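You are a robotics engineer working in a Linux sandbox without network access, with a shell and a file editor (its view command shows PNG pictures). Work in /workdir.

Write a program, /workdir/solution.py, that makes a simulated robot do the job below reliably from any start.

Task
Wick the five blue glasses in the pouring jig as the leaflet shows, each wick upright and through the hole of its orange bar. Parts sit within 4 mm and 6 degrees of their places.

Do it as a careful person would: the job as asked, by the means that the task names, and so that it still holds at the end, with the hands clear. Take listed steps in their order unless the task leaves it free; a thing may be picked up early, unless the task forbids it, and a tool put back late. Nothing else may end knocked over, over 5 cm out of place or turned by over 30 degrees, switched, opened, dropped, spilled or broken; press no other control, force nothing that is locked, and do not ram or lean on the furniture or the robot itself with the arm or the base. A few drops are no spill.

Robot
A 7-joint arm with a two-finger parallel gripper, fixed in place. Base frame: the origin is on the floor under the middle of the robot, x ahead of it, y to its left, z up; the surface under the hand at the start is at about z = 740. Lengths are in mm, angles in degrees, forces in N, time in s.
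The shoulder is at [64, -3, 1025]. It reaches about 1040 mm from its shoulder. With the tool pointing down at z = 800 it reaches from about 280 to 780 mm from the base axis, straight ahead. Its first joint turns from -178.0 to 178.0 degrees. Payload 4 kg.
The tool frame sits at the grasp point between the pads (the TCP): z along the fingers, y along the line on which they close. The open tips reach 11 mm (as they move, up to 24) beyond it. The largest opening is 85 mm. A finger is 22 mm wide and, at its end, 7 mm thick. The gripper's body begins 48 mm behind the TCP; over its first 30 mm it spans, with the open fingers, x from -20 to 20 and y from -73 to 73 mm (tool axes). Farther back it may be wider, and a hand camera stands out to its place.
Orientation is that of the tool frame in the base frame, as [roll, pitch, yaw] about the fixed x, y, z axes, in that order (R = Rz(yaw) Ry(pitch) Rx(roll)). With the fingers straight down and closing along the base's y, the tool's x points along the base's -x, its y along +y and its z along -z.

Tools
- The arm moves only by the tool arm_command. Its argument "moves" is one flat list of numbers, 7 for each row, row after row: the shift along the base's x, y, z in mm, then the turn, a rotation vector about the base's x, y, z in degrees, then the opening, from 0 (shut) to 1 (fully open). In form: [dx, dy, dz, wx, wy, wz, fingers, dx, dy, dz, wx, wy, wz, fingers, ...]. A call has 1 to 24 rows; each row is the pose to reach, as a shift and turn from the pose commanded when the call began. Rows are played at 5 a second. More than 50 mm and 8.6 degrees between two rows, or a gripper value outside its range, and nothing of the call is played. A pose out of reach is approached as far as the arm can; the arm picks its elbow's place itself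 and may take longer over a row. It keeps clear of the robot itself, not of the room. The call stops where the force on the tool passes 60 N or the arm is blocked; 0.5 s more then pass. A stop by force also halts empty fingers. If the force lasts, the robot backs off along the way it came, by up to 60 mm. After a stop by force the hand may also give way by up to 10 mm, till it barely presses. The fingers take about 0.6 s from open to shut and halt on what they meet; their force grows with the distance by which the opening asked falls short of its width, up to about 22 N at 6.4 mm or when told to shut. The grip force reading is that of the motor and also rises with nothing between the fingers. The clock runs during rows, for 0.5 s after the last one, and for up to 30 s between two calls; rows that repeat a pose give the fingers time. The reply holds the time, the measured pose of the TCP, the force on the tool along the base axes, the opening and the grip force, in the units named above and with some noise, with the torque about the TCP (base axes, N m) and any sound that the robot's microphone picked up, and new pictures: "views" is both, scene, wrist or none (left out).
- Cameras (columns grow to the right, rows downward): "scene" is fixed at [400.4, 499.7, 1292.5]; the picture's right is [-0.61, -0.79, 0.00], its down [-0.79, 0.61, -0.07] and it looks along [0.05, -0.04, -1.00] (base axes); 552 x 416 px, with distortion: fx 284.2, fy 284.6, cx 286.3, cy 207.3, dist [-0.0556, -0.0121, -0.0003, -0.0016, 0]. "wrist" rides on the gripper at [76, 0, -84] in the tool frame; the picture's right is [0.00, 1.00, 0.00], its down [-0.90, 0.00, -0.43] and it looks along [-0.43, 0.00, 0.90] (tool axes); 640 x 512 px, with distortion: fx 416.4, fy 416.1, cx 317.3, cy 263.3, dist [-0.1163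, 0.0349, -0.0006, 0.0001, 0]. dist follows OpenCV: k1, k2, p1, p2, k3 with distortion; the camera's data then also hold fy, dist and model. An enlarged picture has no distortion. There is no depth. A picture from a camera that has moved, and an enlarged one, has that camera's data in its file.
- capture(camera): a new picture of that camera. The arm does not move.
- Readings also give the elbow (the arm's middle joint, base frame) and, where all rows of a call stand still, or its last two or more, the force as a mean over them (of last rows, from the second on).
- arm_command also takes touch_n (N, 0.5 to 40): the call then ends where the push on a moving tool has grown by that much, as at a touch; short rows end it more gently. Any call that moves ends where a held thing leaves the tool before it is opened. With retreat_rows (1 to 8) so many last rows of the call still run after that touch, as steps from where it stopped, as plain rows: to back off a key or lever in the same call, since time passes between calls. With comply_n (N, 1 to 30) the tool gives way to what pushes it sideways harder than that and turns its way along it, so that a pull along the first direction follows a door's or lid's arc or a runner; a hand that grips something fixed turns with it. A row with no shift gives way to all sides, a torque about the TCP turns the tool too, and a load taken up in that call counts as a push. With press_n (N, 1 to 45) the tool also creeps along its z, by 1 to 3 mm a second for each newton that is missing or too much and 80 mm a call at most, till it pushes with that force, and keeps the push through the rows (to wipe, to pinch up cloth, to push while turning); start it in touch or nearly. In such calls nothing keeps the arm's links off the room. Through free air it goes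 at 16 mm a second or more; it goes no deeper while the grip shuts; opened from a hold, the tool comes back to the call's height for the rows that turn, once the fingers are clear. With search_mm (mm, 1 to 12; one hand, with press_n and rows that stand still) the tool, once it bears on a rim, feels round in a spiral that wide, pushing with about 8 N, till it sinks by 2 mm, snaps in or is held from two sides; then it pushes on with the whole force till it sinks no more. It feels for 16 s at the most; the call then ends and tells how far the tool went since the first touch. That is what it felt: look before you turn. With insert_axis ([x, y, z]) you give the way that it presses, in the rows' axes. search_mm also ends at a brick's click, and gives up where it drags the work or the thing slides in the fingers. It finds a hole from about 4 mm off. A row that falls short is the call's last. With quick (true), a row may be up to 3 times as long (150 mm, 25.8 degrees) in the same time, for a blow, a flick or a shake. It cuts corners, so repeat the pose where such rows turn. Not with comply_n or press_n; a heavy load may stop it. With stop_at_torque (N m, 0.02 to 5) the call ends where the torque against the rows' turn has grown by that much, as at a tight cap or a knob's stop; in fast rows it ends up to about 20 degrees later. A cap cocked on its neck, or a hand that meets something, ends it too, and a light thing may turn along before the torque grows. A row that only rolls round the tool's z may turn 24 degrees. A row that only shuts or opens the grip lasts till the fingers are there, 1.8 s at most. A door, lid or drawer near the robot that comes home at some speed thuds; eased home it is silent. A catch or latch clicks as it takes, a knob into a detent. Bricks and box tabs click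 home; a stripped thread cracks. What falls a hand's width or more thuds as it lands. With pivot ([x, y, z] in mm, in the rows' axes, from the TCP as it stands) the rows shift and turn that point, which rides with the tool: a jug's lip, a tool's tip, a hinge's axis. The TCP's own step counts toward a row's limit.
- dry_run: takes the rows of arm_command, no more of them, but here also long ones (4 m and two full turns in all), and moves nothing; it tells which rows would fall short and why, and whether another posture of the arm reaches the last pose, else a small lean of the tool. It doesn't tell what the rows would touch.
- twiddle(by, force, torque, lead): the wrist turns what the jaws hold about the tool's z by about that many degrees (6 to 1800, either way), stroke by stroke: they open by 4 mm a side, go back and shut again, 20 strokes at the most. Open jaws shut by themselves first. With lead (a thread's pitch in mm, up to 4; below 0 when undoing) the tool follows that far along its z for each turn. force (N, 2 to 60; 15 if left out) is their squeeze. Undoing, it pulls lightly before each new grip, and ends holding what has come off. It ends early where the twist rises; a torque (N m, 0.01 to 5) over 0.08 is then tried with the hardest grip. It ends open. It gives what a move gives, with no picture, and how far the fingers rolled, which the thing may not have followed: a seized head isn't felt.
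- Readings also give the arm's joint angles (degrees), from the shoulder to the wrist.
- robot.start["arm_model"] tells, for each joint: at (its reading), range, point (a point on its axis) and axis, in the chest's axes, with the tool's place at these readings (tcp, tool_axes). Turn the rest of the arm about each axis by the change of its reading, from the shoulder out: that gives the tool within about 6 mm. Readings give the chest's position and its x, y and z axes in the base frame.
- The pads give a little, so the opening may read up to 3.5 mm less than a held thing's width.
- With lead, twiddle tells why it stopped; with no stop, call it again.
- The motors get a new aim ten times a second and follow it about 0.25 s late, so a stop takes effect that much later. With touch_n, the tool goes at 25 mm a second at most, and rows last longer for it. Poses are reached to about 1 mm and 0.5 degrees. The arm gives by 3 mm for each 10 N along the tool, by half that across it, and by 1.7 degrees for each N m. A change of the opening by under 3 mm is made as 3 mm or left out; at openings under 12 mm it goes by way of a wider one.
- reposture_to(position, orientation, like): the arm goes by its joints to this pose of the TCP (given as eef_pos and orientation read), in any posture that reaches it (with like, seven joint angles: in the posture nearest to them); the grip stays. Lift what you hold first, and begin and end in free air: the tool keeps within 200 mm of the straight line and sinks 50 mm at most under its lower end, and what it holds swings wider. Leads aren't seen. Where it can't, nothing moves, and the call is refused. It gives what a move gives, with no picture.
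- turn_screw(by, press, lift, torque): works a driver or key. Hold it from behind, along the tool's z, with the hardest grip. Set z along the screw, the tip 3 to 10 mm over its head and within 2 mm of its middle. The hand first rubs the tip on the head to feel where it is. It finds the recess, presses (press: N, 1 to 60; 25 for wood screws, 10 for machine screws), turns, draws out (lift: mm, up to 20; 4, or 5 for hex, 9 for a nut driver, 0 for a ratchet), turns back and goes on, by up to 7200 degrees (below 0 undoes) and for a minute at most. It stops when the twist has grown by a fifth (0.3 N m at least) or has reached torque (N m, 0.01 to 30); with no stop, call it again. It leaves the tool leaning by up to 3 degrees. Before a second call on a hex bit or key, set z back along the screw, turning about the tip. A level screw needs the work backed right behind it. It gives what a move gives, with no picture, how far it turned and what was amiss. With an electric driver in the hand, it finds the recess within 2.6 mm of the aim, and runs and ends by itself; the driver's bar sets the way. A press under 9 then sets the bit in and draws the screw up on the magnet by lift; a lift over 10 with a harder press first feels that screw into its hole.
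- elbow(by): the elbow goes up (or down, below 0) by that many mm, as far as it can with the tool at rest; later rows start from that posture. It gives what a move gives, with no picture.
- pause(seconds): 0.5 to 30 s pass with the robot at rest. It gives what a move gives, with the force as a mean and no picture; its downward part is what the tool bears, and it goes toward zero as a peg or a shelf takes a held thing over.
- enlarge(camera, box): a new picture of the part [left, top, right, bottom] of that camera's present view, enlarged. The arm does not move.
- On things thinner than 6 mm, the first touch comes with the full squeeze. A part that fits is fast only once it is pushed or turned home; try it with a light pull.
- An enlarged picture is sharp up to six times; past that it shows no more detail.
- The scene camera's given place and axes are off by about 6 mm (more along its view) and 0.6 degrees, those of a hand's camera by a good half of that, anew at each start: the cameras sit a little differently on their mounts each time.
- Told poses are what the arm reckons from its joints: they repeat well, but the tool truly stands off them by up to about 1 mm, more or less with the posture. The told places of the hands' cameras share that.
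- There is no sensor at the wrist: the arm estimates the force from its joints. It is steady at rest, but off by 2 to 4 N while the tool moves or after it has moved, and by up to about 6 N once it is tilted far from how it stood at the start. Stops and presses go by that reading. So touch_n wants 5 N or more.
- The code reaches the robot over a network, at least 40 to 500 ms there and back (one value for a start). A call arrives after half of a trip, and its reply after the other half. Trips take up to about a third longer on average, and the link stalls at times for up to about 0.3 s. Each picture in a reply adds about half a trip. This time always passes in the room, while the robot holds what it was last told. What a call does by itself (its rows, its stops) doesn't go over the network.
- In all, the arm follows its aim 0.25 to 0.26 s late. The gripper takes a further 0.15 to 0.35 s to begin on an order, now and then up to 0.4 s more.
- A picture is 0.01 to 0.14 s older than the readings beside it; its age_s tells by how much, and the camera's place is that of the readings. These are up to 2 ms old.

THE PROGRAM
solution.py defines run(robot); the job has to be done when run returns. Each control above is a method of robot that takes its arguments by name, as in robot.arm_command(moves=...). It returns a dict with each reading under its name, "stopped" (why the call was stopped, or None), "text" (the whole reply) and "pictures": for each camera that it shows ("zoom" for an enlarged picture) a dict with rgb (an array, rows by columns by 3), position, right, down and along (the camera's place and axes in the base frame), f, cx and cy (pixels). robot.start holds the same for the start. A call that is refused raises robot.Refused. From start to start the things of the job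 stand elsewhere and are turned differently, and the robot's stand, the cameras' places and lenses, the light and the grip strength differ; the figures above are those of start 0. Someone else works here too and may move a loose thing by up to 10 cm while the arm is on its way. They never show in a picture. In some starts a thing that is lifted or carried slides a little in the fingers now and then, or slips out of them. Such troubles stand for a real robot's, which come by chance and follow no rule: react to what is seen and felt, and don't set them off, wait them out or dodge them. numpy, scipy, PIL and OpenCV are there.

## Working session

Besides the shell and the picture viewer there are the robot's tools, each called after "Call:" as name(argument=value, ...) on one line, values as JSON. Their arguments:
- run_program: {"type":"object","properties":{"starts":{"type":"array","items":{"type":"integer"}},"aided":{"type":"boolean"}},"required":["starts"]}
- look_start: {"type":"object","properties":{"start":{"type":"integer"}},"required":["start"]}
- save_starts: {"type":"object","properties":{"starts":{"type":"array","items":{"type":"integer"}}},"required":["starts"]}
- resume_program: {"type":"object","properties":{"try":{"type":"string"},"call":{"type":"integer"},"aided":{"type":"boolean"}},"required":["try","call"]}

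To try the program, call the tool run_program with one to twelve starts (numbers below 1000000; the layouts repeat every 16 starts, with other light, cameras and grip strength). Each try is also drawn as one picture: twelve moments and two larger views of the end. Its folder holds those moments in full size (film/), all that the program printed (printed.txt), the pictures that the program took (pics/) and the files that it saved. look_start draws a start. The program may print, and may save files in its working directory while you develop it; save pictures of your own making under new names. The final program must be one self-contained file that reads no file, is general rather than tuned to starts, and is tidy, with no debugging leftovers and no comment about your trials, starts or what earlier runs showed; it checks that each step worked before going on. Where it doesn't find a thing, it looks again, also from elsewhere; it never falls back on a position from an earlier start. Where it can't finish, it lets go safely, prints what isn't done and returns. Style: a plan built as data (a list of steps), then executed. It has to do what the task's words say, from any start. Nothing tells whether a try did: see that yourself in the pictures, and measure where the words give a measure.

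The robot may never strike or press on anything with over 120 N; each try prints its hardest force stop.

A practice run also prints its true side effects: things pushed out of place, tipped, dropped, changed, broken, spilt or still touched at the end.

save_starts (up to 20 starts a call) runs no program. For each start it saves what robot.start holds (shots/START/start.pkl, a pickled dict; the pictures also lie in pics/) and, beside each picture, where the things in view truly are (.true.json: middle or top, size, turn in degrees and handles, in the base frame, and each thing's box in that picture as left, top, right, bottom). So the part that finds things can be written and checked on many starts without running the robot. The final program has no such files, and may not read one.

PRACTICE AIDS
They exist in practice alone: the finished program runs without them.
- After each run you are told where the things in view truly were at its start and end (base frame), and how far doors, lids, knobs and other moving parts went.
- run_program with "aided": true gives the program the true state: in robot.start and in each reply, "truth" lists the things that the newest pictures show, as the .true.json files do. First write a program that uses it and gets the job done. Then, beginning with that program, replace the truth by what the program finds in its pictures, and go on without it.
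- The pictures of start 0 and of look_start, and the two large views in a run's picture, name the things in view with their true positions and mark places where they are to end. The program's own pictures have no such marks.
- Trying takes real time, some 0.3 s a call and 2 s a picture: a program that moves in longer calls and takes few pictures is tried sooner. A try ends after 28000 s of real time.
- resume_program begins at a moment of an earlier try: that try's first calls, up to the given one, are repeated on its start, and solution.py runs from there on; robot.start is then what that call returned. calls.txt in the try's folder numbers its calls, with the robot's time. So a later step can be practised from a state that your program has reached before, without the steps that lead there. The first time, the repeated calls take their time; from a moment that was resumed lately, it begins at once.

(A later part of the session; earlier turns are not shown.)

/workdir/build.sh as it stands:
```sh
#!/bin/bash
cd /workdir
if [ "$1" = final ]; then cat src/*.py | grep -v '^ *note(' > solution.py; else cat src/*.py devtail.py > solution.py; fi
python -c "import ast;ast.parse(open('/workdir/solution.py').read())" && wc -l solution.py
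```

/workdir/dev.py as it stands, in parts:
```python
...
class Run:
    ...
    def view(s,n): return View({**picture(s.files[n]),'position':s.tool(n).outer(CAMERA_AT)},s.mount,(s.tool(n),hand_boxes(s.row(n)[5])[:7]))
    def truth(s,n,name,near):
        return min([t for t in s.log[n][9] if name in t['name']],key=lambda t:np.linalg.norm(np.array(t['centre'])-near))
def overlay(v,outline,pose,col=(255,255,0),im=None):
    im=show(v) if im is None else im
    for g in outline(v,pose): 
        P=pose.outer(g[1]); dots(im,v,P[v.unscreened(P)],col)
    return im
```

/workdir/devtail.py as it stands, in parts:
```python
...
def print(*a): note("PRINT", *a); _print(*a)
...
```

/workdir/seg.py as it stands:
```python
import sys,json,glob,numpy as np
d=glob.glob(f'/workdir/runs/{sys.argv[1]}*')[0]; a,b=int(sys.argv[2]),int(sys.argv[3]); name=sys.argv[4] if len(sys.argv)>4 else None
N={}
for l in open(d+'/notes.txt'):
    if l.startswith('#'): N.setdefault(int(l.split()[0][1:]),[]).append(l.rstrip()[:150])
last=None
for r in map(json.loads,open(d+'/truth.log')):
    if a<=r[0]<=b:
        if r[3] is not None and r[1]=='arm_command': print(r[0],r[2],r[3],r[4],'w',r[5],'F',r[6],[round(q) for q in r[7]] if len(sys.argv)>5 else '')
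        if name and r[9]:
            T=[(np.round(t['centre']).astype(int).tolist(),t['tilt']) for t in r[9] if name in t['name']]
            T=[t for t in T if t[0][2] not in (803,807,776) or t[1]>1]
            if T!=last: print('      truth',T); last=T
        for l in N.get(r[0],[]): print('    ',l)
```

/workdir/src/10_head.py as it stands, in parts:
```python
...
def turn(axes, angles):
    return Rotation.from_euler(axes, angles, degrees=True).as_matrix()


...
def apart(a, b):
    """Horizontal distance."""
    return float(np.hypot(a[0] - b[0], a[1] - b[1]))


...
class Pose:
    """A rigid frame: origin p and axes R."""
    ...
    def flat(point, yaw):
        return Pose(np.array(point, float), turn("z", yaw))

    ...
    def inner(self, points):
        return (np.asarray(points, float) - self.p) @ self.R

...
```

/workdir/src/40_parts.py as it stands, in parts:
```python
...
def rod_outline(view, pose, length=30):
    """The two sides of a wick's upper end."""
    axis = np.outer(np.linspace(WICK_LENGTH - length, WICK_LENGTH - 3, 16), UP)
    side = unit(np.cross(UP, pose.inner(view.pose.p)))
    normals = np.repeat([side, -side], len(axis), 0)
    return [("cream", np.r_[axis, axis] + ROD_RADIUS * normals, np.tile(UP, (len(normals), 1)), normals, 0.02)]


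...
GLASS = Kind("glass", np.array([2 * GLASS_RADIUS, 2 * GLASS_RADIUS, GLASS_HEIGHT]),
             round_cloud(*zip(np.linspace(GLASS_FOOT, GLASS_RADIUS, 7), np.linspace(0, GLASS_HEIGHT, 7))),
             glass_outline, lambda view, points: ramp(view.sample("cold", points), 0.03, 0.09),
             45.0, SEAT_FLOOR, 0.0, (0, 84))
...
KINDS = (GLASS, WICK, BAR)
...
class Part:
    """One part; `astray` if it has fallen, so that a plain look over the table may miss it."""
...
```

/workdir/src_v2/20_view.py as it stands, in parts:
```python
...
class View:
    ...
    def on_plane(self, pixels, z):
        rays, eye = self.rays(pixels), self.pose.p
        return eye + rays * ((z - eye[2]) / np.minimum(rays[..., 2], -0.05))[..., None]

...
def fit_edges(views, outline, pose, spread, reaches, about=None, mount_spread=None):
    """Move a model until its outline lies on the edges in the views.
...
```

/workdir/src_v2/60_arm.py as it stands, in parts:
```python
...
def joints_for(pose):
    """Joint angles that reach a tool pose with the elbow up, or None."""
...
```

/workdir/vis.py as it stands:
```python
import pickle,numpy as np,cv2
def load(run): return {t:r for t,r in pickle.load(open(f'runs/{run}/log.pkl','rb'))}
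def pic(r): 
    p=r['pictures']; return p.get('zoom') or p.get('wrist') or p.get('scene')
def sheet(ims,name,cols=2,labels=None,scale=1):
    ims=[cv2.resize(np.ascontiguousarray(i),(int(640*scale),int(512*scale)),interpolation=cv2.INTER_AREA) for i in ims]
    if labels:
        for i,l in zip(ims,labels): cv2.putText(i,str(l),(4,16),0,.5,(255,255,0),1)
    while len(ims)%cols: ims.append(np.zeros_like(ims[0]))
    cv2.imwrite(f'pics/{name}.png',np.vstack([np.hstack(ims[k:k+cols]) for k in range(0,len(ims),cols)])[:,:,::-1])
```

```bash
cd /workdir && python seg.py 016_start240 16 27 glass; python seg.py 016_start242 57 68 glass; echo; python seg.py 016_start243 317 321 wick; python seg.py 016_start243 614 628 bar;  python seg.py 016_start244 345 350 wick
```

```text
16 56.1 [262.9, 459.7, 862.1] [180.0, -0.2, -38.9] w 66.3 F [1.1, 0.8, 1.5] 
      truth [([264, 460, 770], 0), ([146, 546, 770], 0), ([224, 705, 770], 0), ([219, 592, 770], 0), ([369, 716, 770], 0)]
     #18 t56 sight glass [263.6 459.8 740.0|-0.0 -0.0 21.3] 1.00
19 58.2 [263.7, 460.0, 862.3] [180.0, -0.2, -38.9] w 66.0 F [0.6, 0.1, 1.2] 
20 61.7 [263.7, 459.4, 792.0] [180.0, -0.2, -38.9] w 66.0 F [0.7, 0.7, 1.6] 
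21 64.0 [263.6, 459.4, 791.9] [180.0, -0.2, -38.9] w 40.0 F [0.7, 0.6, 1.7] 
     #21 t64 grip glass [263.6 459.4 791.9|180.0 -0.2 -38.9] 40.00
22 66.2 [263.6, 459.4, 791.9] [180.0, -0.2, -38.9] w 66.0 F [0.6, 0.6, 1.6] 
     #22 t66 PRINT glass at seat 5: the fingers did not close on the glass
23 67.5 [263.6, 459.4, 791.9] [180.0, -0.2, -38.9] w 66.0 F [0.6, 0.6, 1.6] 
24 70.2 [263.6, 459.6, 861.9] [180.0, -0.2, -38.9] w 66.0 F [0.6, 0.9, 0.2] 
25 74.2 [243.1, 526.0, 1061.3] [-179.9, -25.3, 44.8] w 85.3 F [-0.1, 1.8, -0.2] 
      truth [([212, 460, 770], 0), ([146, 546, 770], 0), ([224, 705, 770], 0), ([219, 592, 770], 0), ([369, 716, 770], 0)]
27 77.7 [441.2, 328.1, 1060.5] [-179.8, -24.9, 44.9] w 85.3 F [-0.3, 3.1, 1.2] 
57 134.1 [339.6, 651.6, 861.9] [-179.7, -10.1, 20.1] w 66.4 F [-0.2, 3.1, -0.6] 
      truth [([312, 752, 770], 0), ([339, 653, 770], 0), ([243, 688, 770], 0)]
     #59 t134 sight glass [339.2 652.3 740.0|-0.0 0.0 5.1] 1.00
60 136.1 [339.6, 651.5, 861.8] [-179.7, -10.1, 20.1] w 66.4 F [-0.4, 2.9, -0.4] 
61 139.6 [339.2, 652.5, 791.4] [-179.7, -10.0, 20.1] w 66.4 F [-0.2, 2.7, 0.8] 
62 141.7 [339.2, 652.4, 791.4] [-179.7, -10.0, 20.1] w 40.4 F [-0.1, 2.7, 0.9] 
     #62 t142 grip glass [339.2 652.4 791.4|-179.7 -10.0 20.1] 40.40
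63 143.8 [339.2, 652.4, 791.4] [-179.7, -10.0, 20.1] w 66.4 F [-0.2, 2.8, 0.8] 
     #63 t144 PRINT glass at seat 3: the fingers did not close on the glass
64 145.1 [339.2, 652.4, 791.4] [-179.7, -10.0, 20.1] w 66.4 F [-0.3, 2.8, 0.7] 
65 147.8 [339.4, 652.2, 861.8] [-179.8, -10.0, 20.1] w 66.4 F [0.4, 1.8, 0.3] 
66 150.9 [244.1, 525.3, 1061.0] [-179.7, -25.2, 44.8] w 85.2 F [0.3, 4.6, 1.5] 
      truth [([312, 752, 770], 0), ([334, 557, 770], 0), ([243, 688, 770], 0)]
68 154.4 [441.3, 327.3, 1061.5] [-179.7, -25.2, 44.8] w 85.2 F [-2.9, 1.5, 0.2] 

317 633.3 [516.2, 113.4, 837.4] [179.7, 41.9, 135.0] w 22.1 F [0.6, 0.3, 0.8] 
318 634.3 [516.2, 113.4, 837.3] [179.7, 41.9, 135.0] w 22.1 F [0.6, 0.3, 0.8] 
319 637.7 [516.7, 113.1, 766.4] [179.8, 41.9, 135.1] w 22.1 F [0.6, -0.2, 2.4] 
320 639.9 [516.7, 113.1, 766.7] [179.8, 41.9, 135.0] w 2.4 F [0.7, -0.4, 2.7] 
     #320 t640 grip wick [516.7 113.1 766.7|179.8 41.9 135.0] 2.40
321 641.3 [516.6, 113.1, 818.0] [179.7, 41.8, 135.0] w 0.0 F [-0.4, 0.6, -1.6] 
     #321 t641 STOP stopped in row 5: the held thing left the tool; the commanded pose is now the measured one
     #321 t641 PRINT wick at seat 1: stopped in row 5: the held thing left the tool; the commanded pose is now the measured one
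614 1215.1 [593.4, 56.0, 826.6] [179.9, 0.1, -112.6] w 85.3 F [1.4, 1.2, 0.3] 
      truth [([593, 56, 747], 0)]
     #616 t1215 sight bar [592.7 55.9 740.0|0.0 0.0 157.5] 1.00
617 1216.9 [593.4, 56.0, 826.5] [179.9, 0.0, -112.6] w 85.3 F [1.3, 1.2, 0.4] 
618 1220.3 [592.8, 55.7, 756.8] [179.9, 0.0, -112.6] w 85.3 F [-0.2, 0.9, 1.5] 
619 1222.5 [592.9, 55.9, 757.0] [179.9, 0.1, -112.6] w 76.2 F [-0.3, 0.8, 1.1] 
     #619 t1222 grip bar [592.9 55.9 757.0|179.9 0.1 -112.6] 76.20
620 1225.2 [593.2, 55.8, 826.7] [179.9, 0.0, -112.6] w 76.2 F [0.3, 0.5, -2.9] 
      truth [([594, 56, 817], 0)]
     #622 t1225 held bar [0.0 0.8 -1.3|-0.0 -0.0 0.2] 1.00 [593.5 56.6 808.5|-0.0 0.1 -22.4] 76.20
623 1228.2 [549.2, 126.3, 826.9] [180.0, 0.0, -112.6] w 66.3 F [1.7, 0.6, -0.5] 
     #623 t1228 STOP stopped in row 4: the held thing left the tool; the commanded pose is now the measured one
     #623 t1228 PRINT bar at seat 1: stopped in row 4: the held thing left the tool; the commanded pose is now the measured one
624 1229.4 [549.5, 126.3, 826.7] [179.9, 0.0, -112.6] w 66.3 F [1.5, 0.3, -0.1] 
625 1232.0 [548.8, 126.3, 897.0] [179.9, 0.0, -112.6] w 66.3 F [1.4, 1.8, -2.2] 
626 1236.7 [505.8, 262.1, 1057.9] [-180.0, -24.6, 41.0] w 85.3 F [0.3, -0.5, 0.0] 
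627 1238.3 [504.2, 265.4, 1061.4] [-179.8, -25.3, 44.9] w 85.3 F [0.1, -0.8, -1.9] 
      truth [([562, 47, 747], 180)]
345 743.6 [412.9, 192.7, 836.6] [-179.7, -45.1, 157.2] w 22.9 F [-0.1, -0.2, -0.4] 
346 744.8 [412.9, 192.7, 836.6] [-179.7, -45.1, 157.2] w 22.9 F [-0.3, -0.1, -0.4] 
347 748.4 [413.3, 193.1, 766.6] [-179.7, -45.1, 157.2] w 22.9 F [-1.3, -0.5, 0.2] 
348 750.5 [413.3, 192.9, 766.8] [-179.7, -45.1, 157.2] w 2.2 F [-1.3, -0.6, 0.4] 
     #348 t750 grip wick [413.3 192.9 766.8|-179.7 -45.1 157.2] 2.20
349 753.4 [413.3, 192.9, 836.7] [-179.7, -45.1, 157.2] w 2.2 F [-0.2, -0.1, -2.8] 
350 757.6 [420.0, 181.6, 842.6] [-179.8, -0.5, 41.8] w 0.0 F [-0.6, 0.0, -0.2] 
     #350 t758 STOP stopped in row 17: the held thing left the tool; the commanded pose is now the measured one
     #350 t758 PRINT wick at seat 1: stopped in row 17: the held thing left the tool; the commanded pose is now the measured one
```

```bash
cd /workdir && grep -h " held wick" runs/01[0-6]_*/notes.txt | awk '{print $NF}' | sort -n | uniq -c | tr '\n' ';'; echo; grep -h " grip wick" runs/01[0-6]_*/notes.txt | awk '{print $NF}' | sort -n | uniq -c | tr '\n' ';'; echo; grep " held wick" runs/01[0-6]_*/notes.txt | awk '$NF<1.9' | cut -c1-190; grep -c "not in the hand" runs/01[0-6]_*/notes.txt | grep -v ":0"; ls runs/016_start247; grep -n "^29[7-9]\|^30[01]" runs/016_start247/calls.txt | cut -c1-400
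```

```text
      1 0.70;      1 0.72;      1 0.93;      1 0.94;      4 0.95;     12 0.97;      4 1.90;      4 2.00;      4 2.10;     31 2.20;    187 2.30;    207 2.40;     47 2.50;
      3 1.90;      1 2.00;      3 2.10;     21 2.20;     99 2.30;    125 2.40;     33 2.50;
runs/011_start2/notes.txt:#126 t284 held wick [1.5 0.8 2.1|0.5 -0.7 -0.0] 0.72
runs/011_start2/notes.txt:#129 t291 held wick [1.1 0.8 1.1|0.0 -0.2 -0.0] 0.97
runs/011_start2/notes.txt:#146 t328 held wick [0.6 0.4 0.6|-0.0 -0.1 -0.0] 0.97
runs/011_start2/notes.txt:#150 t336 held wick [0.3 -0.0 0.4|-0.2 0.0 -0.0] 0.97
runs/011_start2/notes.txt:#167 t372 held wick [1.0 0.2 0.9|-0.2 0.1 0.0] 0.95
runs/011_start2/notes.txt:#171 t381 held wick [0.5 0.1 0.4|0.0 -0.3 -0.0] 0.95
runs/011_start2/notes.txt:#188 t416 held wick [0.4 -0.4 1.1|-0.3 0.7 -0.0] 0.97
runs/011_start2/notes.txt:#192 t426 held wick [-0.4 0.3 -0.4|0.3 -0.3 0.0] 0.97
runs/011_start2/notes.txt:#209 t460 held wick [2.5 -1.2 -3.9|-2.2 -2.9 0.1] 0.70
runs/011_start2/notes.txt:#213 t471 held wick [-0.0 0.1 0.4|-0.0 -0.2 0.0] 0.97
runs/011_start5/notes.txt:#123 t236 held wick [0.0 -0.1 0.3|-0.1 0.1 -0.0] 0.97
runs/011_start5/notes.txt:#126 t241 held wick [-0.1 0.3 0.4|0.1 0.0 0.0] 0.97
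runs/011_start5/notes.txt:#143 t272 held wick [0.1 -0.0 0.2|0.1 0.3 0.0] 0.97
runs/011_start5/notes.txt:#147 t278 held wick [0.1 -0.0 0.3|-0.0 -0.2 -0.0] 0.97
runs/011_start5/notes.txt:#164 t308 held wick [0.9 -0.5 0.9|0.1 0.5 -0.0] 0.94
runs/011_start5/notes.txt:#168 t316 held wick [0.2 -0.2 -0.4|-0.2 -0.3 -0.0] 0.97
runs/011_start5/notes.txt:#185 t345 held wick [1.1 -1.0 1.2|0.2 0.4 0.0] 0.95
runs/011_start5/notes.txt:#189 t353 held wick [0.3 0.4 -0.7|0.1 -0.4 0.0] 0.93
runs/011_start5/notes.txt:#208 t389 held wick [1.4 -0.4 -0.7|-0.1 -0.1 0.0] 0.95
runs/011_start5/notes.txt:#213 t402 held wick [-1.1 0.0 1.1|-0.8 -2.5 0.0] 0.97
runs/016_start246/notes.txt:1
runs/016_start247/notes.txt:1
calls.txt
film
film.png
notes.txt
pics
printed.txt
solution.py
truth.log
297:297 626.7 s arm_command
298:298 628.7 s arm_command
299:299 631.3 s arm_command
300:300 632.5 s arm_command
301:301 637.1 s arm_command
```

```bash
cd /workdir && cat > solution.py <<'E'
def run(robot):
    s = robot.start
    print({k: s[k] for k in ("eef_pos", "width", "gripper_force")})
    r = robot.capture(camera="wrist")
    print([(t["centre"], t["tilt"]) for t in r["truth"] if "long wick" in t["name"]])
    robot.enlarge(camera="wrist", box=[160, 200, 480, 456])
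    r = robot.pause(seconds=2)
    print(r["width"], r["gripper_force"])
E
```

```text
(no output)
```

Call:
resume_program(try="016_start247", call=300, aided=true)

```text
start 247: the program ran to its end; ended at 635 s after 3 calls; force stops 0; side effects: wicking wick4 is still touched; picture: runs/017_start247/film.png
truly, at the start (base frame, mm): blue flower glass middle [164.0, 540.0, 770.0], turned -105.0 degrees; long wick middle [658.0, 121.0, 794.0], turned -45.0 degrees; centring bar middle [372.0, 412.0, 747.0], turned -6.0 degrees; blue flower glass middle [286.0, 597.0, 770.0], turned -141.0 degrees; long wick middle [688.0, 151.0, 794.0], turned -45.0 degrees; centring bar middle [583.0, 201.0, 747.0], turned -161.0 degrees; blue flower glass middle [152.0, 661.0, 770.0], turned -137.0 degrees; long wick middle [718.0, 181.0, 794.0], turned -45.0 degrees; centring bar middle [306.0, 511.0, 747.0], turned -22.0 degrees; blue flower glass middle [323.0, 668.0, 770.0], turned 117.0 degrees; long wick middle [747.0, 210.0, 794.0], turned -45.0 degrees; centring bar middle [506.0, 299.0, 747.0], turned -26.0 degrees; blue flower glass middle [401.0, 769.0, 770.0], turned 168.0 degrees; long wick middle [777.0, 240.0, 794.0], turned -45.0 degrees; centring bar middle [709.0, 76.0, 747.0], turned 150.0 degrees; wicking leaflet middle [577.0, 539.0, 883.0], turned -45.0 degrees
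truly, at the end (base frame, mm): blue flower glass middle [633.0, 308.0, 776.0], turned 135.0 degrees; long wick middle [632.0, 309.0, 803.0], turned -171.0 degrees; centring bar middle [372.0, 412.0, 747.0], turned -6.0 degrees; blue flower glass middle [580.0, 360.0, 776.0], turned 90.0 degrees; long wick middle [581.0, 361.0, 803.0], turned -179.0 degrees; centring bar middle [583.0, 201.0, 747.0], turned -161.0 degrees; blue flower glass middle [527.0, 414.0, 776.0], turned -180.0 degrees; long wick middle [526.0, 414.0, 803.0], turned -78.0 degrees; centring bar middle [306.0, 511.0, 747.0], turned -22.0 degrees; blue flower glass middle [473.0, 467.0, 776.0], turned 180.0 degrees; long wick middle [474.0, 466.0, 803.0], turned -78.0 degrees; centring bar middle [506.0, 299.0, 747.0], turned -26.0 degrees; blue flower glass middle [420.0, 519.0, 776.0], turned 136.0 degrees; long wick middle [777.0, 240.0, 826.0], turned -54.0 degrees; centring bar middle [709.0, 76.0, 747.0], turned 150.0 degrees; wicking leaflet middle [577.0, 539.0, 883.0], turned -45.0 degrees
{'eef_pos': [777.3, 240.6, 899.9], 'width': 0.8, 'gripper_force': 36.0}
[([632.0, 309.0, 803.0], 0), ([581.0, 361.0, 803.0], 0), ([526.0, 414.0, 803.0], 0), ([474.0, 466.0, 803.0], 0), ([777.0, 240.0, 826.0], 0)]
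0.8 36.4
```

```bash
cd /workdir && ./build.sh && ls runs/017_start247/pics && python - <<'E'
import cv2,glob,numpy as np
F=sorted(glob.glob('runs/017_start247/pics/*_[wz]*.png'))[-2:]
cv2.imwrite('pics/a.png',np.hstack([cv2.resize(cv2.imread(f),(640,512)) for f in F]))
E
```

```text
1691 solution.py
339_wrist.json
339_wrist.png
340_zoom.json
340_zoom.png
```

View /workdir/pics/a.png

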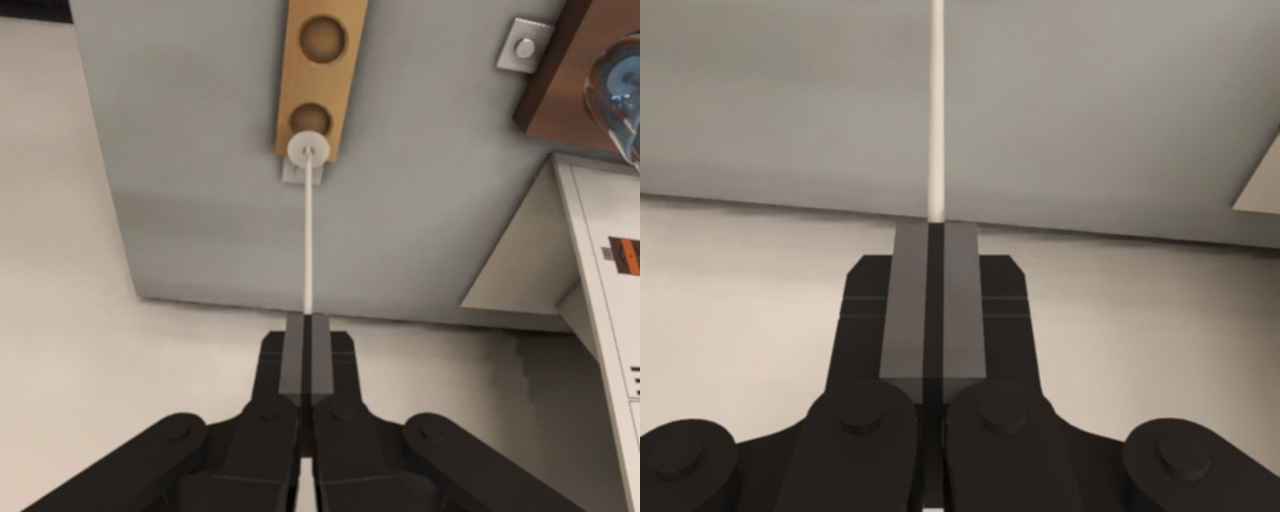

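```bash
cd /workdir && cat > exams.py <<'E'
from dev import *
import re
NAME={'glass':'flower glass','wick':'long wick','bar':'centring bar'}; KK={k.name:k for k in KINDS}
def pose_of(l):
    a=list(map(float,re.split('[ |]',re.findall(r'\[([-\d. |]+)\]',l)[-1]))); return Pose(np.array(a[:3]),turn('xyz',a[3:]))
def exams(*runs):
    for d in sorted(sum([glob.glob(f'/workdir/runs/{n}_*') for n in runs],[])):
        r=Run(os.path.basename(d)); L=open(d+'/notes.txt').read().splitlines(); prev=None
        for l in L:
            w=l.split()
            if len(w)>4 and w[2] in('HUNT','put') and '[' in l: prev=pose_of(l)
            if len(w)>4 and w[2]=='EXAMINE' and '[' in l:
                n=int(w[0][1:]); kind=KK[w[3]]; ns=[k for k in r.files if k<=n and r.log[k][1]=='enlarge'][-int(w[4]):]; got=pose_of(l)
                T=[t for k in ns for t in r.log[k][9] if NAME[kind.name] in t['name']]
                t=min(T,key=lambda t:np.linalg.norm(t['centre']-Part(kind,got).middle))
                yield dict(run=r,name=d[-3:]+'#%d'%n,kind=kind,ns=ns,got=got,prev=prev,share=float(w[-1]),centre=np.array(t['centre']),tilt=t['tilt'],yaw=t['yaw'])
if __name__=='__main__':
    import sys; ims=[]
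    for e in exams('016'):
        if len(sys.argv)==1: print(e['name'],e['kind'].name,(Part(e['kind'],e['got']).middle-e['centre']).round(1),'%.0f/%d'%(e['got'].tilt,e['tilt']),e['share'])
        if e['name'] in sys.argv[1:]:
            for n in (e['ns']*2)[:5]: ims.append(overlay(e['run'].view(n),cone_outline if e['kind'] is GLASS else e['kind'].outline,e['got']))
    if ims: sheet(ims,'a',5,scale=0.6)
E
python exams.py; python exams.py '246#348' '243#292' '243#77' '246#189'
```

```text
240#221 wick [-0.2 -0.3  0. ] 0/0 0.86
240#412 bar [0.1 0.  0.5] 0/0 0.99
241#130 glass [0.6 0.8 0. ] 0/0 0.48
241#197 wick [-0.2  0.6  1.7] 0/0 0.89
242#153 glass [ 1.1 -2.8  1.6] 84/84 0.72
243#77 glass [-0.8  1.8  0. ] 0/0 0.41
243#292 wick [ 1.1 -1.1  0.5] 95/95 0.61
243#347 wick [ 0.8 -1.   0.5] 95/95 0.6
243#399 wick [0.2 0.1 0. ] 0/0 0.84
243#540 bar [-0.2 -0.1  0.5] 180/180 0.93
243#589 bar [ 0.5 -0.   0. ] 90/90 0.95
243#613 bar [0.4 0.3 0.5] 0/0 0.98
244#122 glass [0.2 1.1 0. ] 0/0 0.41
244#294 wick [-0.2  0.2  0.5] 95/95 0.59
244#328 wick [-1.6  0.1  0.5] 95/95 0.6
244#375 wick [-0.5  0.2  0.5] 95/96 0.59
244#425 wick [ 0.3 -0.3  0.5] 95/95 0.64
244#452 wick [-0.3  0.3  0. ] 0/0 0.83
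244#639 wick [-0.3 -0.   0.3] 31/31 0.85
245#244 wick [ 0.  -0.3  0. ] 0/0 0.86
245#401 bar [-0.1 -0.2  0.5] 180/180 0.96
245#491 bar [-0.6 -0.   0. ] 90/90 1.0
245#518 bar [-0.6  0.1  0.5] 0/0 1.0
246#189 glass [-0.8 -1.8  3.9] 4/0 0.55
246#348 wick [-2.3  4.3  0.2] 7/0 0.54
246#398 wick [-1.2  0.1  0.5] 98/97 0.75
247#228 wick [ 0.8 -0.6  0.7] 0/0 0.88
247#324 wick [-0.2 -0.4 -0.2] 98/97 0.73
```

View /workdir/pics/a.png

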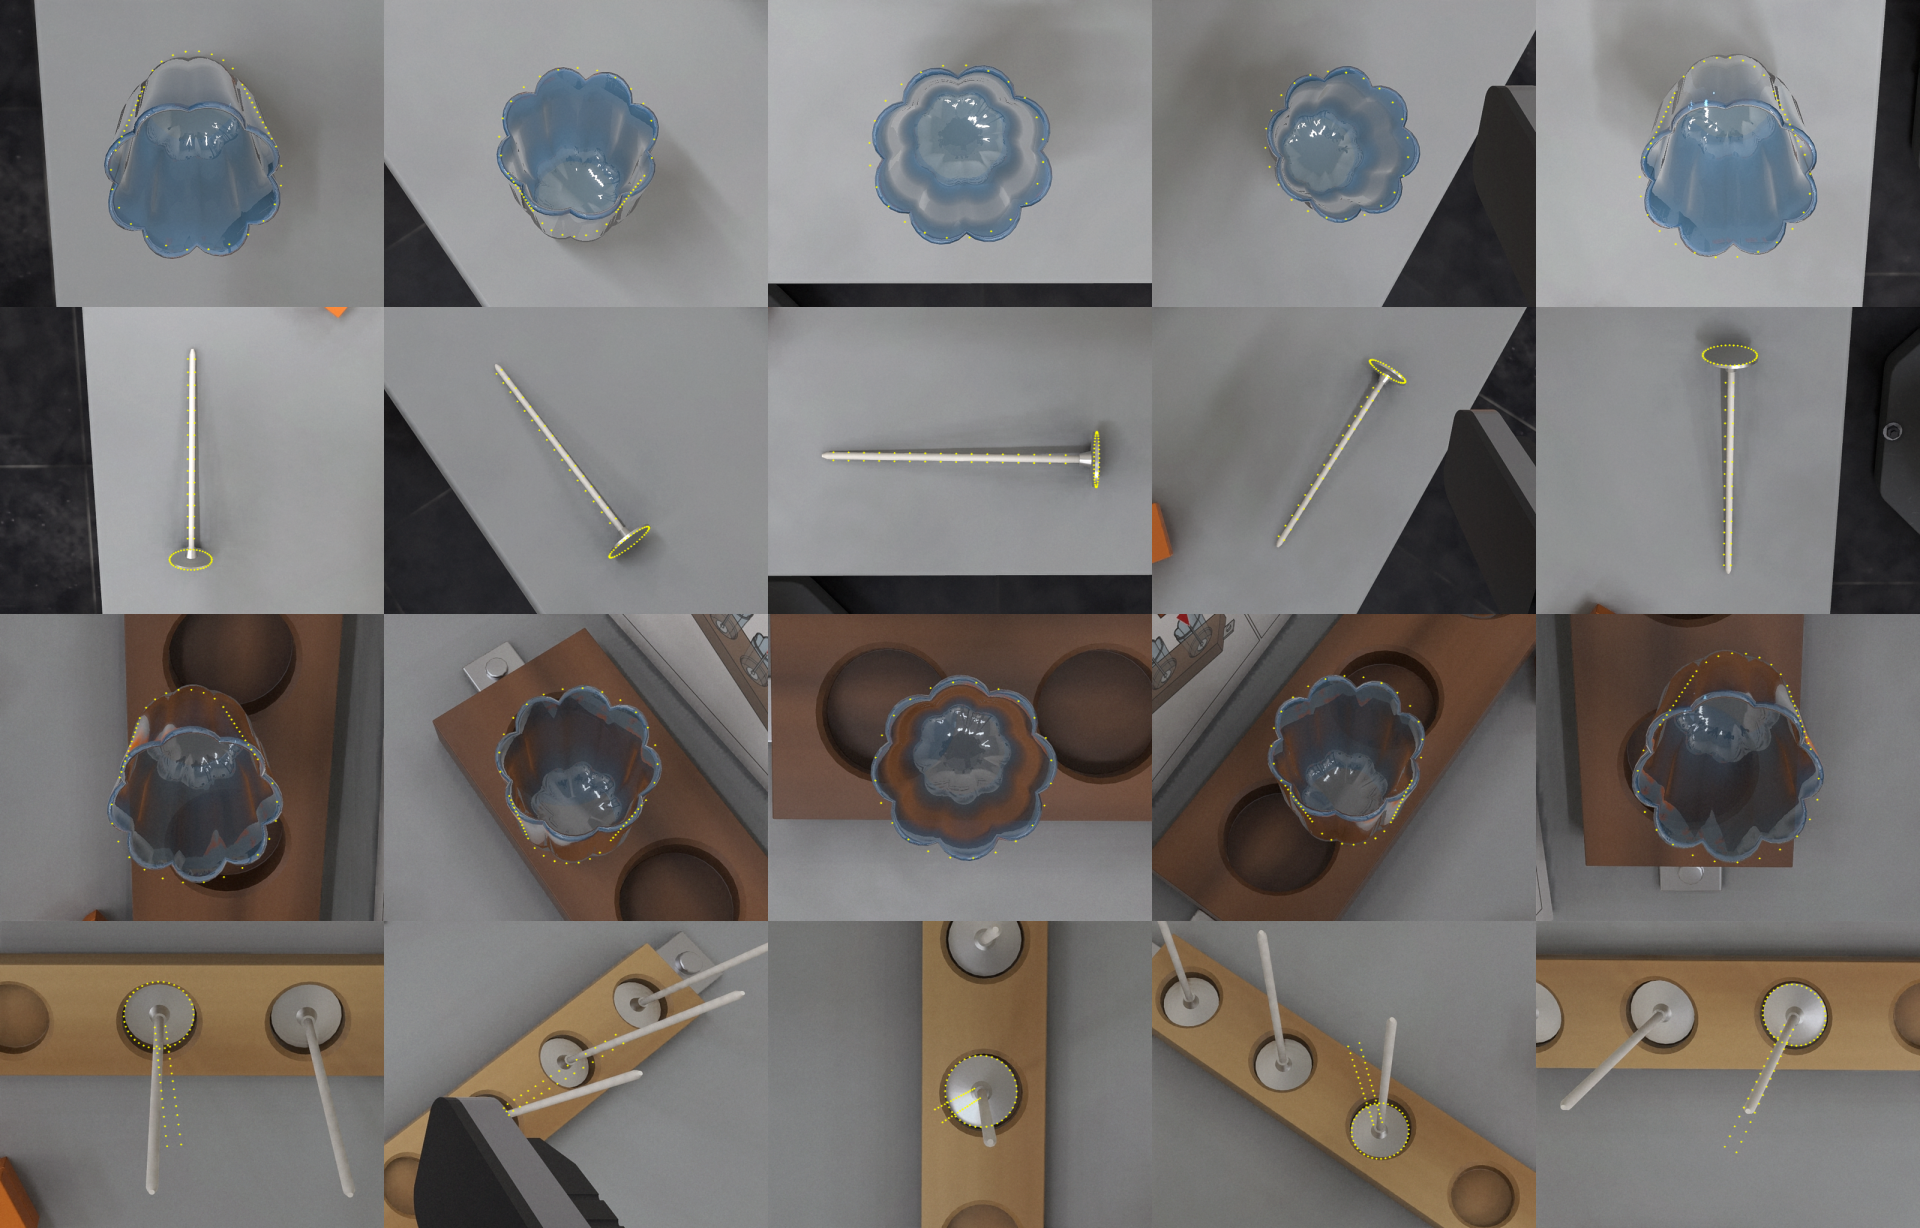

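```bash
cd /workdir && python seg.py 016_start247 204 232 none j | grep -v "^ " | awk '{$3=$3};1' | sed 's/ w .*\] \[/ [/' | cut -c1-110; python - <<'E'
import glob,json,numpy as np
for d in sorted(glob.glob('runs/01[346]_*')):
    Q=np.array([r[7] for r in map(json.loads,open(d+'/truth.log')) if r[7]])
    print(d[5:].replace('start',''),int(abs(Q[:,2]).max()),end='; ')
E
```

```text
204 460.2 [717.2, 180.7, 899.7] [179.7, -10.1, 29.7] [14, 51, 1, 55, -3, 64, 17]
205 462.8 [717.2, 180.9, 970.0] [179.7, -10.1, 29.7] [14, 49, 1, 47, -3, 75, 16]
206 465.2 [597.0, 243.9, 1061.3] [-179.9, -24.9, 45.0] [13, 23, -9, 80, -8, 55, 28]
208 467.8 [569.3, 116.7, 1061.2] [-179.9, -24.9, 45.0] [-4, 16, -10, 90, -16, 56, 47]
210 470.2 [654.2, 32.0, 1061.4] [-179.9, -24.9, 45.0] [-12, 28, -8, 72, -17, 65, 55]
212 472.6 [745.8, 95.8, 1060.7] [-179.9, -24.9, 45.0] [-2, 42, -6, 48, -13, 73, 45]
214 491.3 [680.4, 217.1, 983.6] [-179.8, 0.2, 135.1] [17, 55, -9, 30, 8, 95, 114]
217 494.9 [704.5, 82.8, 965.8] [180.0, -45.2, 99.8] [-16, 67, -25, 28, -21, 99, 102]
220 498.4 [707.0, 170.3, 990.1] [179.6, -20.1, 45.1] [10, 40, 0, 62, -13, 62, 40]
223 502.0 [623.6, 196.4, 965.9] [-180.0, -45.1, -10.0] [72, 37, 58, 108, -13, 13, -29]
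226 505.5 [705.6, 133.1, 983.1] [179.8, -0.1, -44.9] [21, 57, 40, 30, -33, 98, -47]
229 513.7 [279.5, 562.4, 999.3] [179.9, -5.3, -26.1] [87, 47, 41, 50, -23, 90, -82]
230 517.1 [279.6, 561.9, 1061.4] [-180.0, -24.8, 44.8] [94, 27, 31, 77, -4, 56, -22]
232 520.2 [477.5, 364.2, 1061.1] [-180.0, -24.8, 44.8] [61, 18, 30, 90, -16, 51, 18]
013_19 68; 013_22 58; 013_26 57; 013_29 43; 013_30 49; 013_31 55; 013_32 49; 013_33 45; 013_35 69; 013_37 43; 013_39 36; 013_40 75; 014_200 58; 014_201 54; 014_202 60; 014_203 70; 014_204 55; 014_205 63; 014_206 56; 014_207 70; 014_208 47; 014_209 64; 014_210 53; 014_222 60; 016_240 84; 016_241 69; 016_242 62; 016_243 99; 016_244 81; 016_245 149; 016_246 83; 016_247 70; 
```

```bash
cd /workdir && cat > t36.py <<'E'
from dev import *
import sys
for d in sorted(sum([glob.glob(f'runs/{n}_*') for n in sys.argv[1:]],[])):
    L=[];S=[]
    for r in map(json.loads,open(d+'/truth.log')):
        if r[7] and r[1]=='arm_command':
            pose=Pose(np.array(r[3]),turn('xyz',r[4])); q=joints_for(pose)
            if q is None: continue
            el=lambda q:420.9*turn('ZY',q[:2])[:,2]
            L.append(el(q)[2]-el(r[7])[2]); S.append(np.linalg.norm(el(q)-el(r[7])))
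    print(d[5:].replace('start',''),'drop',np.percentile(L,[50,90,100]).round(),'aside',np.percentile(S,[50,90,100]).round())
E
python t36.py 014 016
```

```text
014_200 drop [ 3. 18. 77.] aside [ 35.  83. 212.]
014_201 drop [ 7. 12. 26.] aside [ 49.  88. 134.]
014_202 drop [ 6. 46. 61.] aside [ 60. 146. 175.]
014_203 drop [18. 53. 77.] aside [ 89. 161. 191.]
014_204 drop [ 6. 33. 67.] aside [ 57. 125. 160.]
014_205 drop [21. 45. 85.] aside [ 73. 114. 204.]
014_206 drop [14. 33. 48.] aside [ 94. 127. 141.]
014_207 drop [14. 48. 95.] aside [ 60. 150. 212.]
014_208 drop [ 4. 20. 35.] aside [ 52.  96. 132.]
014_209 drop [ 8. 45. 66.] aside [ 67. 143. 202.]
014_210 drop [ 2. 29. 47.] aside [ 37. 114. 139.]
014_222 drop [ 3. 27. 51.] aside [ 29. 104. 143.]
016_240 drop [ 17.  75. 132.] aside [ 93. 198. 279.]
016_241 drop [ 8. 44. 75.] aside [ 71. 147. 202.]
016_242 drop [20. 51. 59.] aside [106. 157. 168.]
016_243 drop [ 13.  74. 273.] aside [ 74. 199. 367.]
016_244 drop [  9.  69. 120.] aside [ 79. 186. 245.]
016_245 drop [ 52. 245. 393.] aside [171. 351. 499.]
016_246 drop [ 11.  99. 132.] aside [ 72. 231. 253.]
016_247 drop [  5.  38. 100.] aside [ 48. 134. 224.]
```

```bash
cd /workdir && grep -n "def rod_outline" -A8 runs/014_start206/solution.py | tail -4; grep -n "def wick_outline" -A6 runs/014_start206/solution.py | tail -4; cat > t37.py <<'E'
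from exams import *
import sys,dev
rows=[]
for d in sorted(glob.glob('runs/016_*')+glob.glob('runs/014_*'))[::2]:
    r=Run(os.path.basename(d)); L=open(d+'/notes.txt').read().splitlines(); jig=pose_of([l for l in L if ' mount ' in l][0])
    for l in L:
        w=l.split()
        if len(w)>4 and w[2]=='inspect':
            n=int(w[0][1:]); v=r.view(n); c=v.on_plane(v.size/2,790); seat=np.clip(round(jig.inner(c)[0]/75),-2,2); place=jig@Pose.flat([75*seat,0,13.2],0)
            has=any('long wick' in t['name'] and apart(t['centre'],place.p)<3 for t in r.log[n][9])
            out=[]
            for least in (0.02,0.04,0.06,0.09,0.13):
                o=lambda v,p:[(*g[:4],least) for g in rod_outline(v,p)]
                out.append(fit_edges([v],o,place,[2,2,.01,1.5,1.5,.01],[3,1.2])[1])
            rows.append((w[3],has,out))
for k in ('glass','wick','bar'):
    for has in (False,True):
        A=np.array([o for a,b,o in rows if a==k and b==has])
        if len(A): print(k,has,len(A),'min',A.min(0),'p10',np.percentile(A,10,axis=0),'max',A.max(0))
E
python t37.py
```

```text
635-    return [("blue", np.r_[axis, axis] + ROD_RADIUS * normals, np.tile(UP, (len(normals), 1)), normals, 0.02)]
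636-
637-
638-# ---------------------------------------------------------------- the arm
527-    return [("blue", radial * DISC_RADIUS + UP, tangents, radial, 0.03)]
528-
529-
530-def block_cloud(size, spacing):
glass False 109 min [0. 0. 0. 0. 0.] p10 [0.47 0.   0.   0.   0.  ] max [0.97 0.72 0.   0.   0.  ]
wick False 4 min [0.5 0.  0.  0.  0. ] p10 [0.59 0.14 0.   0.   0.  ] max [0.91 0.62 0.   0.   0.  ]
wick True 77 min [0.88 0.84 0.81 0.81 0.66] p10 [0.91 0.88 0.84 0.83 0.75] max [1. 1. 1. 1. 1.]
bar False 2 min [0.5 0.  0.  0.  0. ] p10 [0.53 0.05 0.   0.   0.  ] max [0.81 0.47 0.   0.   0.  ]
bar True 47 min [0.88 0.81 0.81 0.81 0.75] p10 [0.89 0.88 0.86 0.84 0.78] max [1.   1.   1.   1.   0.97]
```

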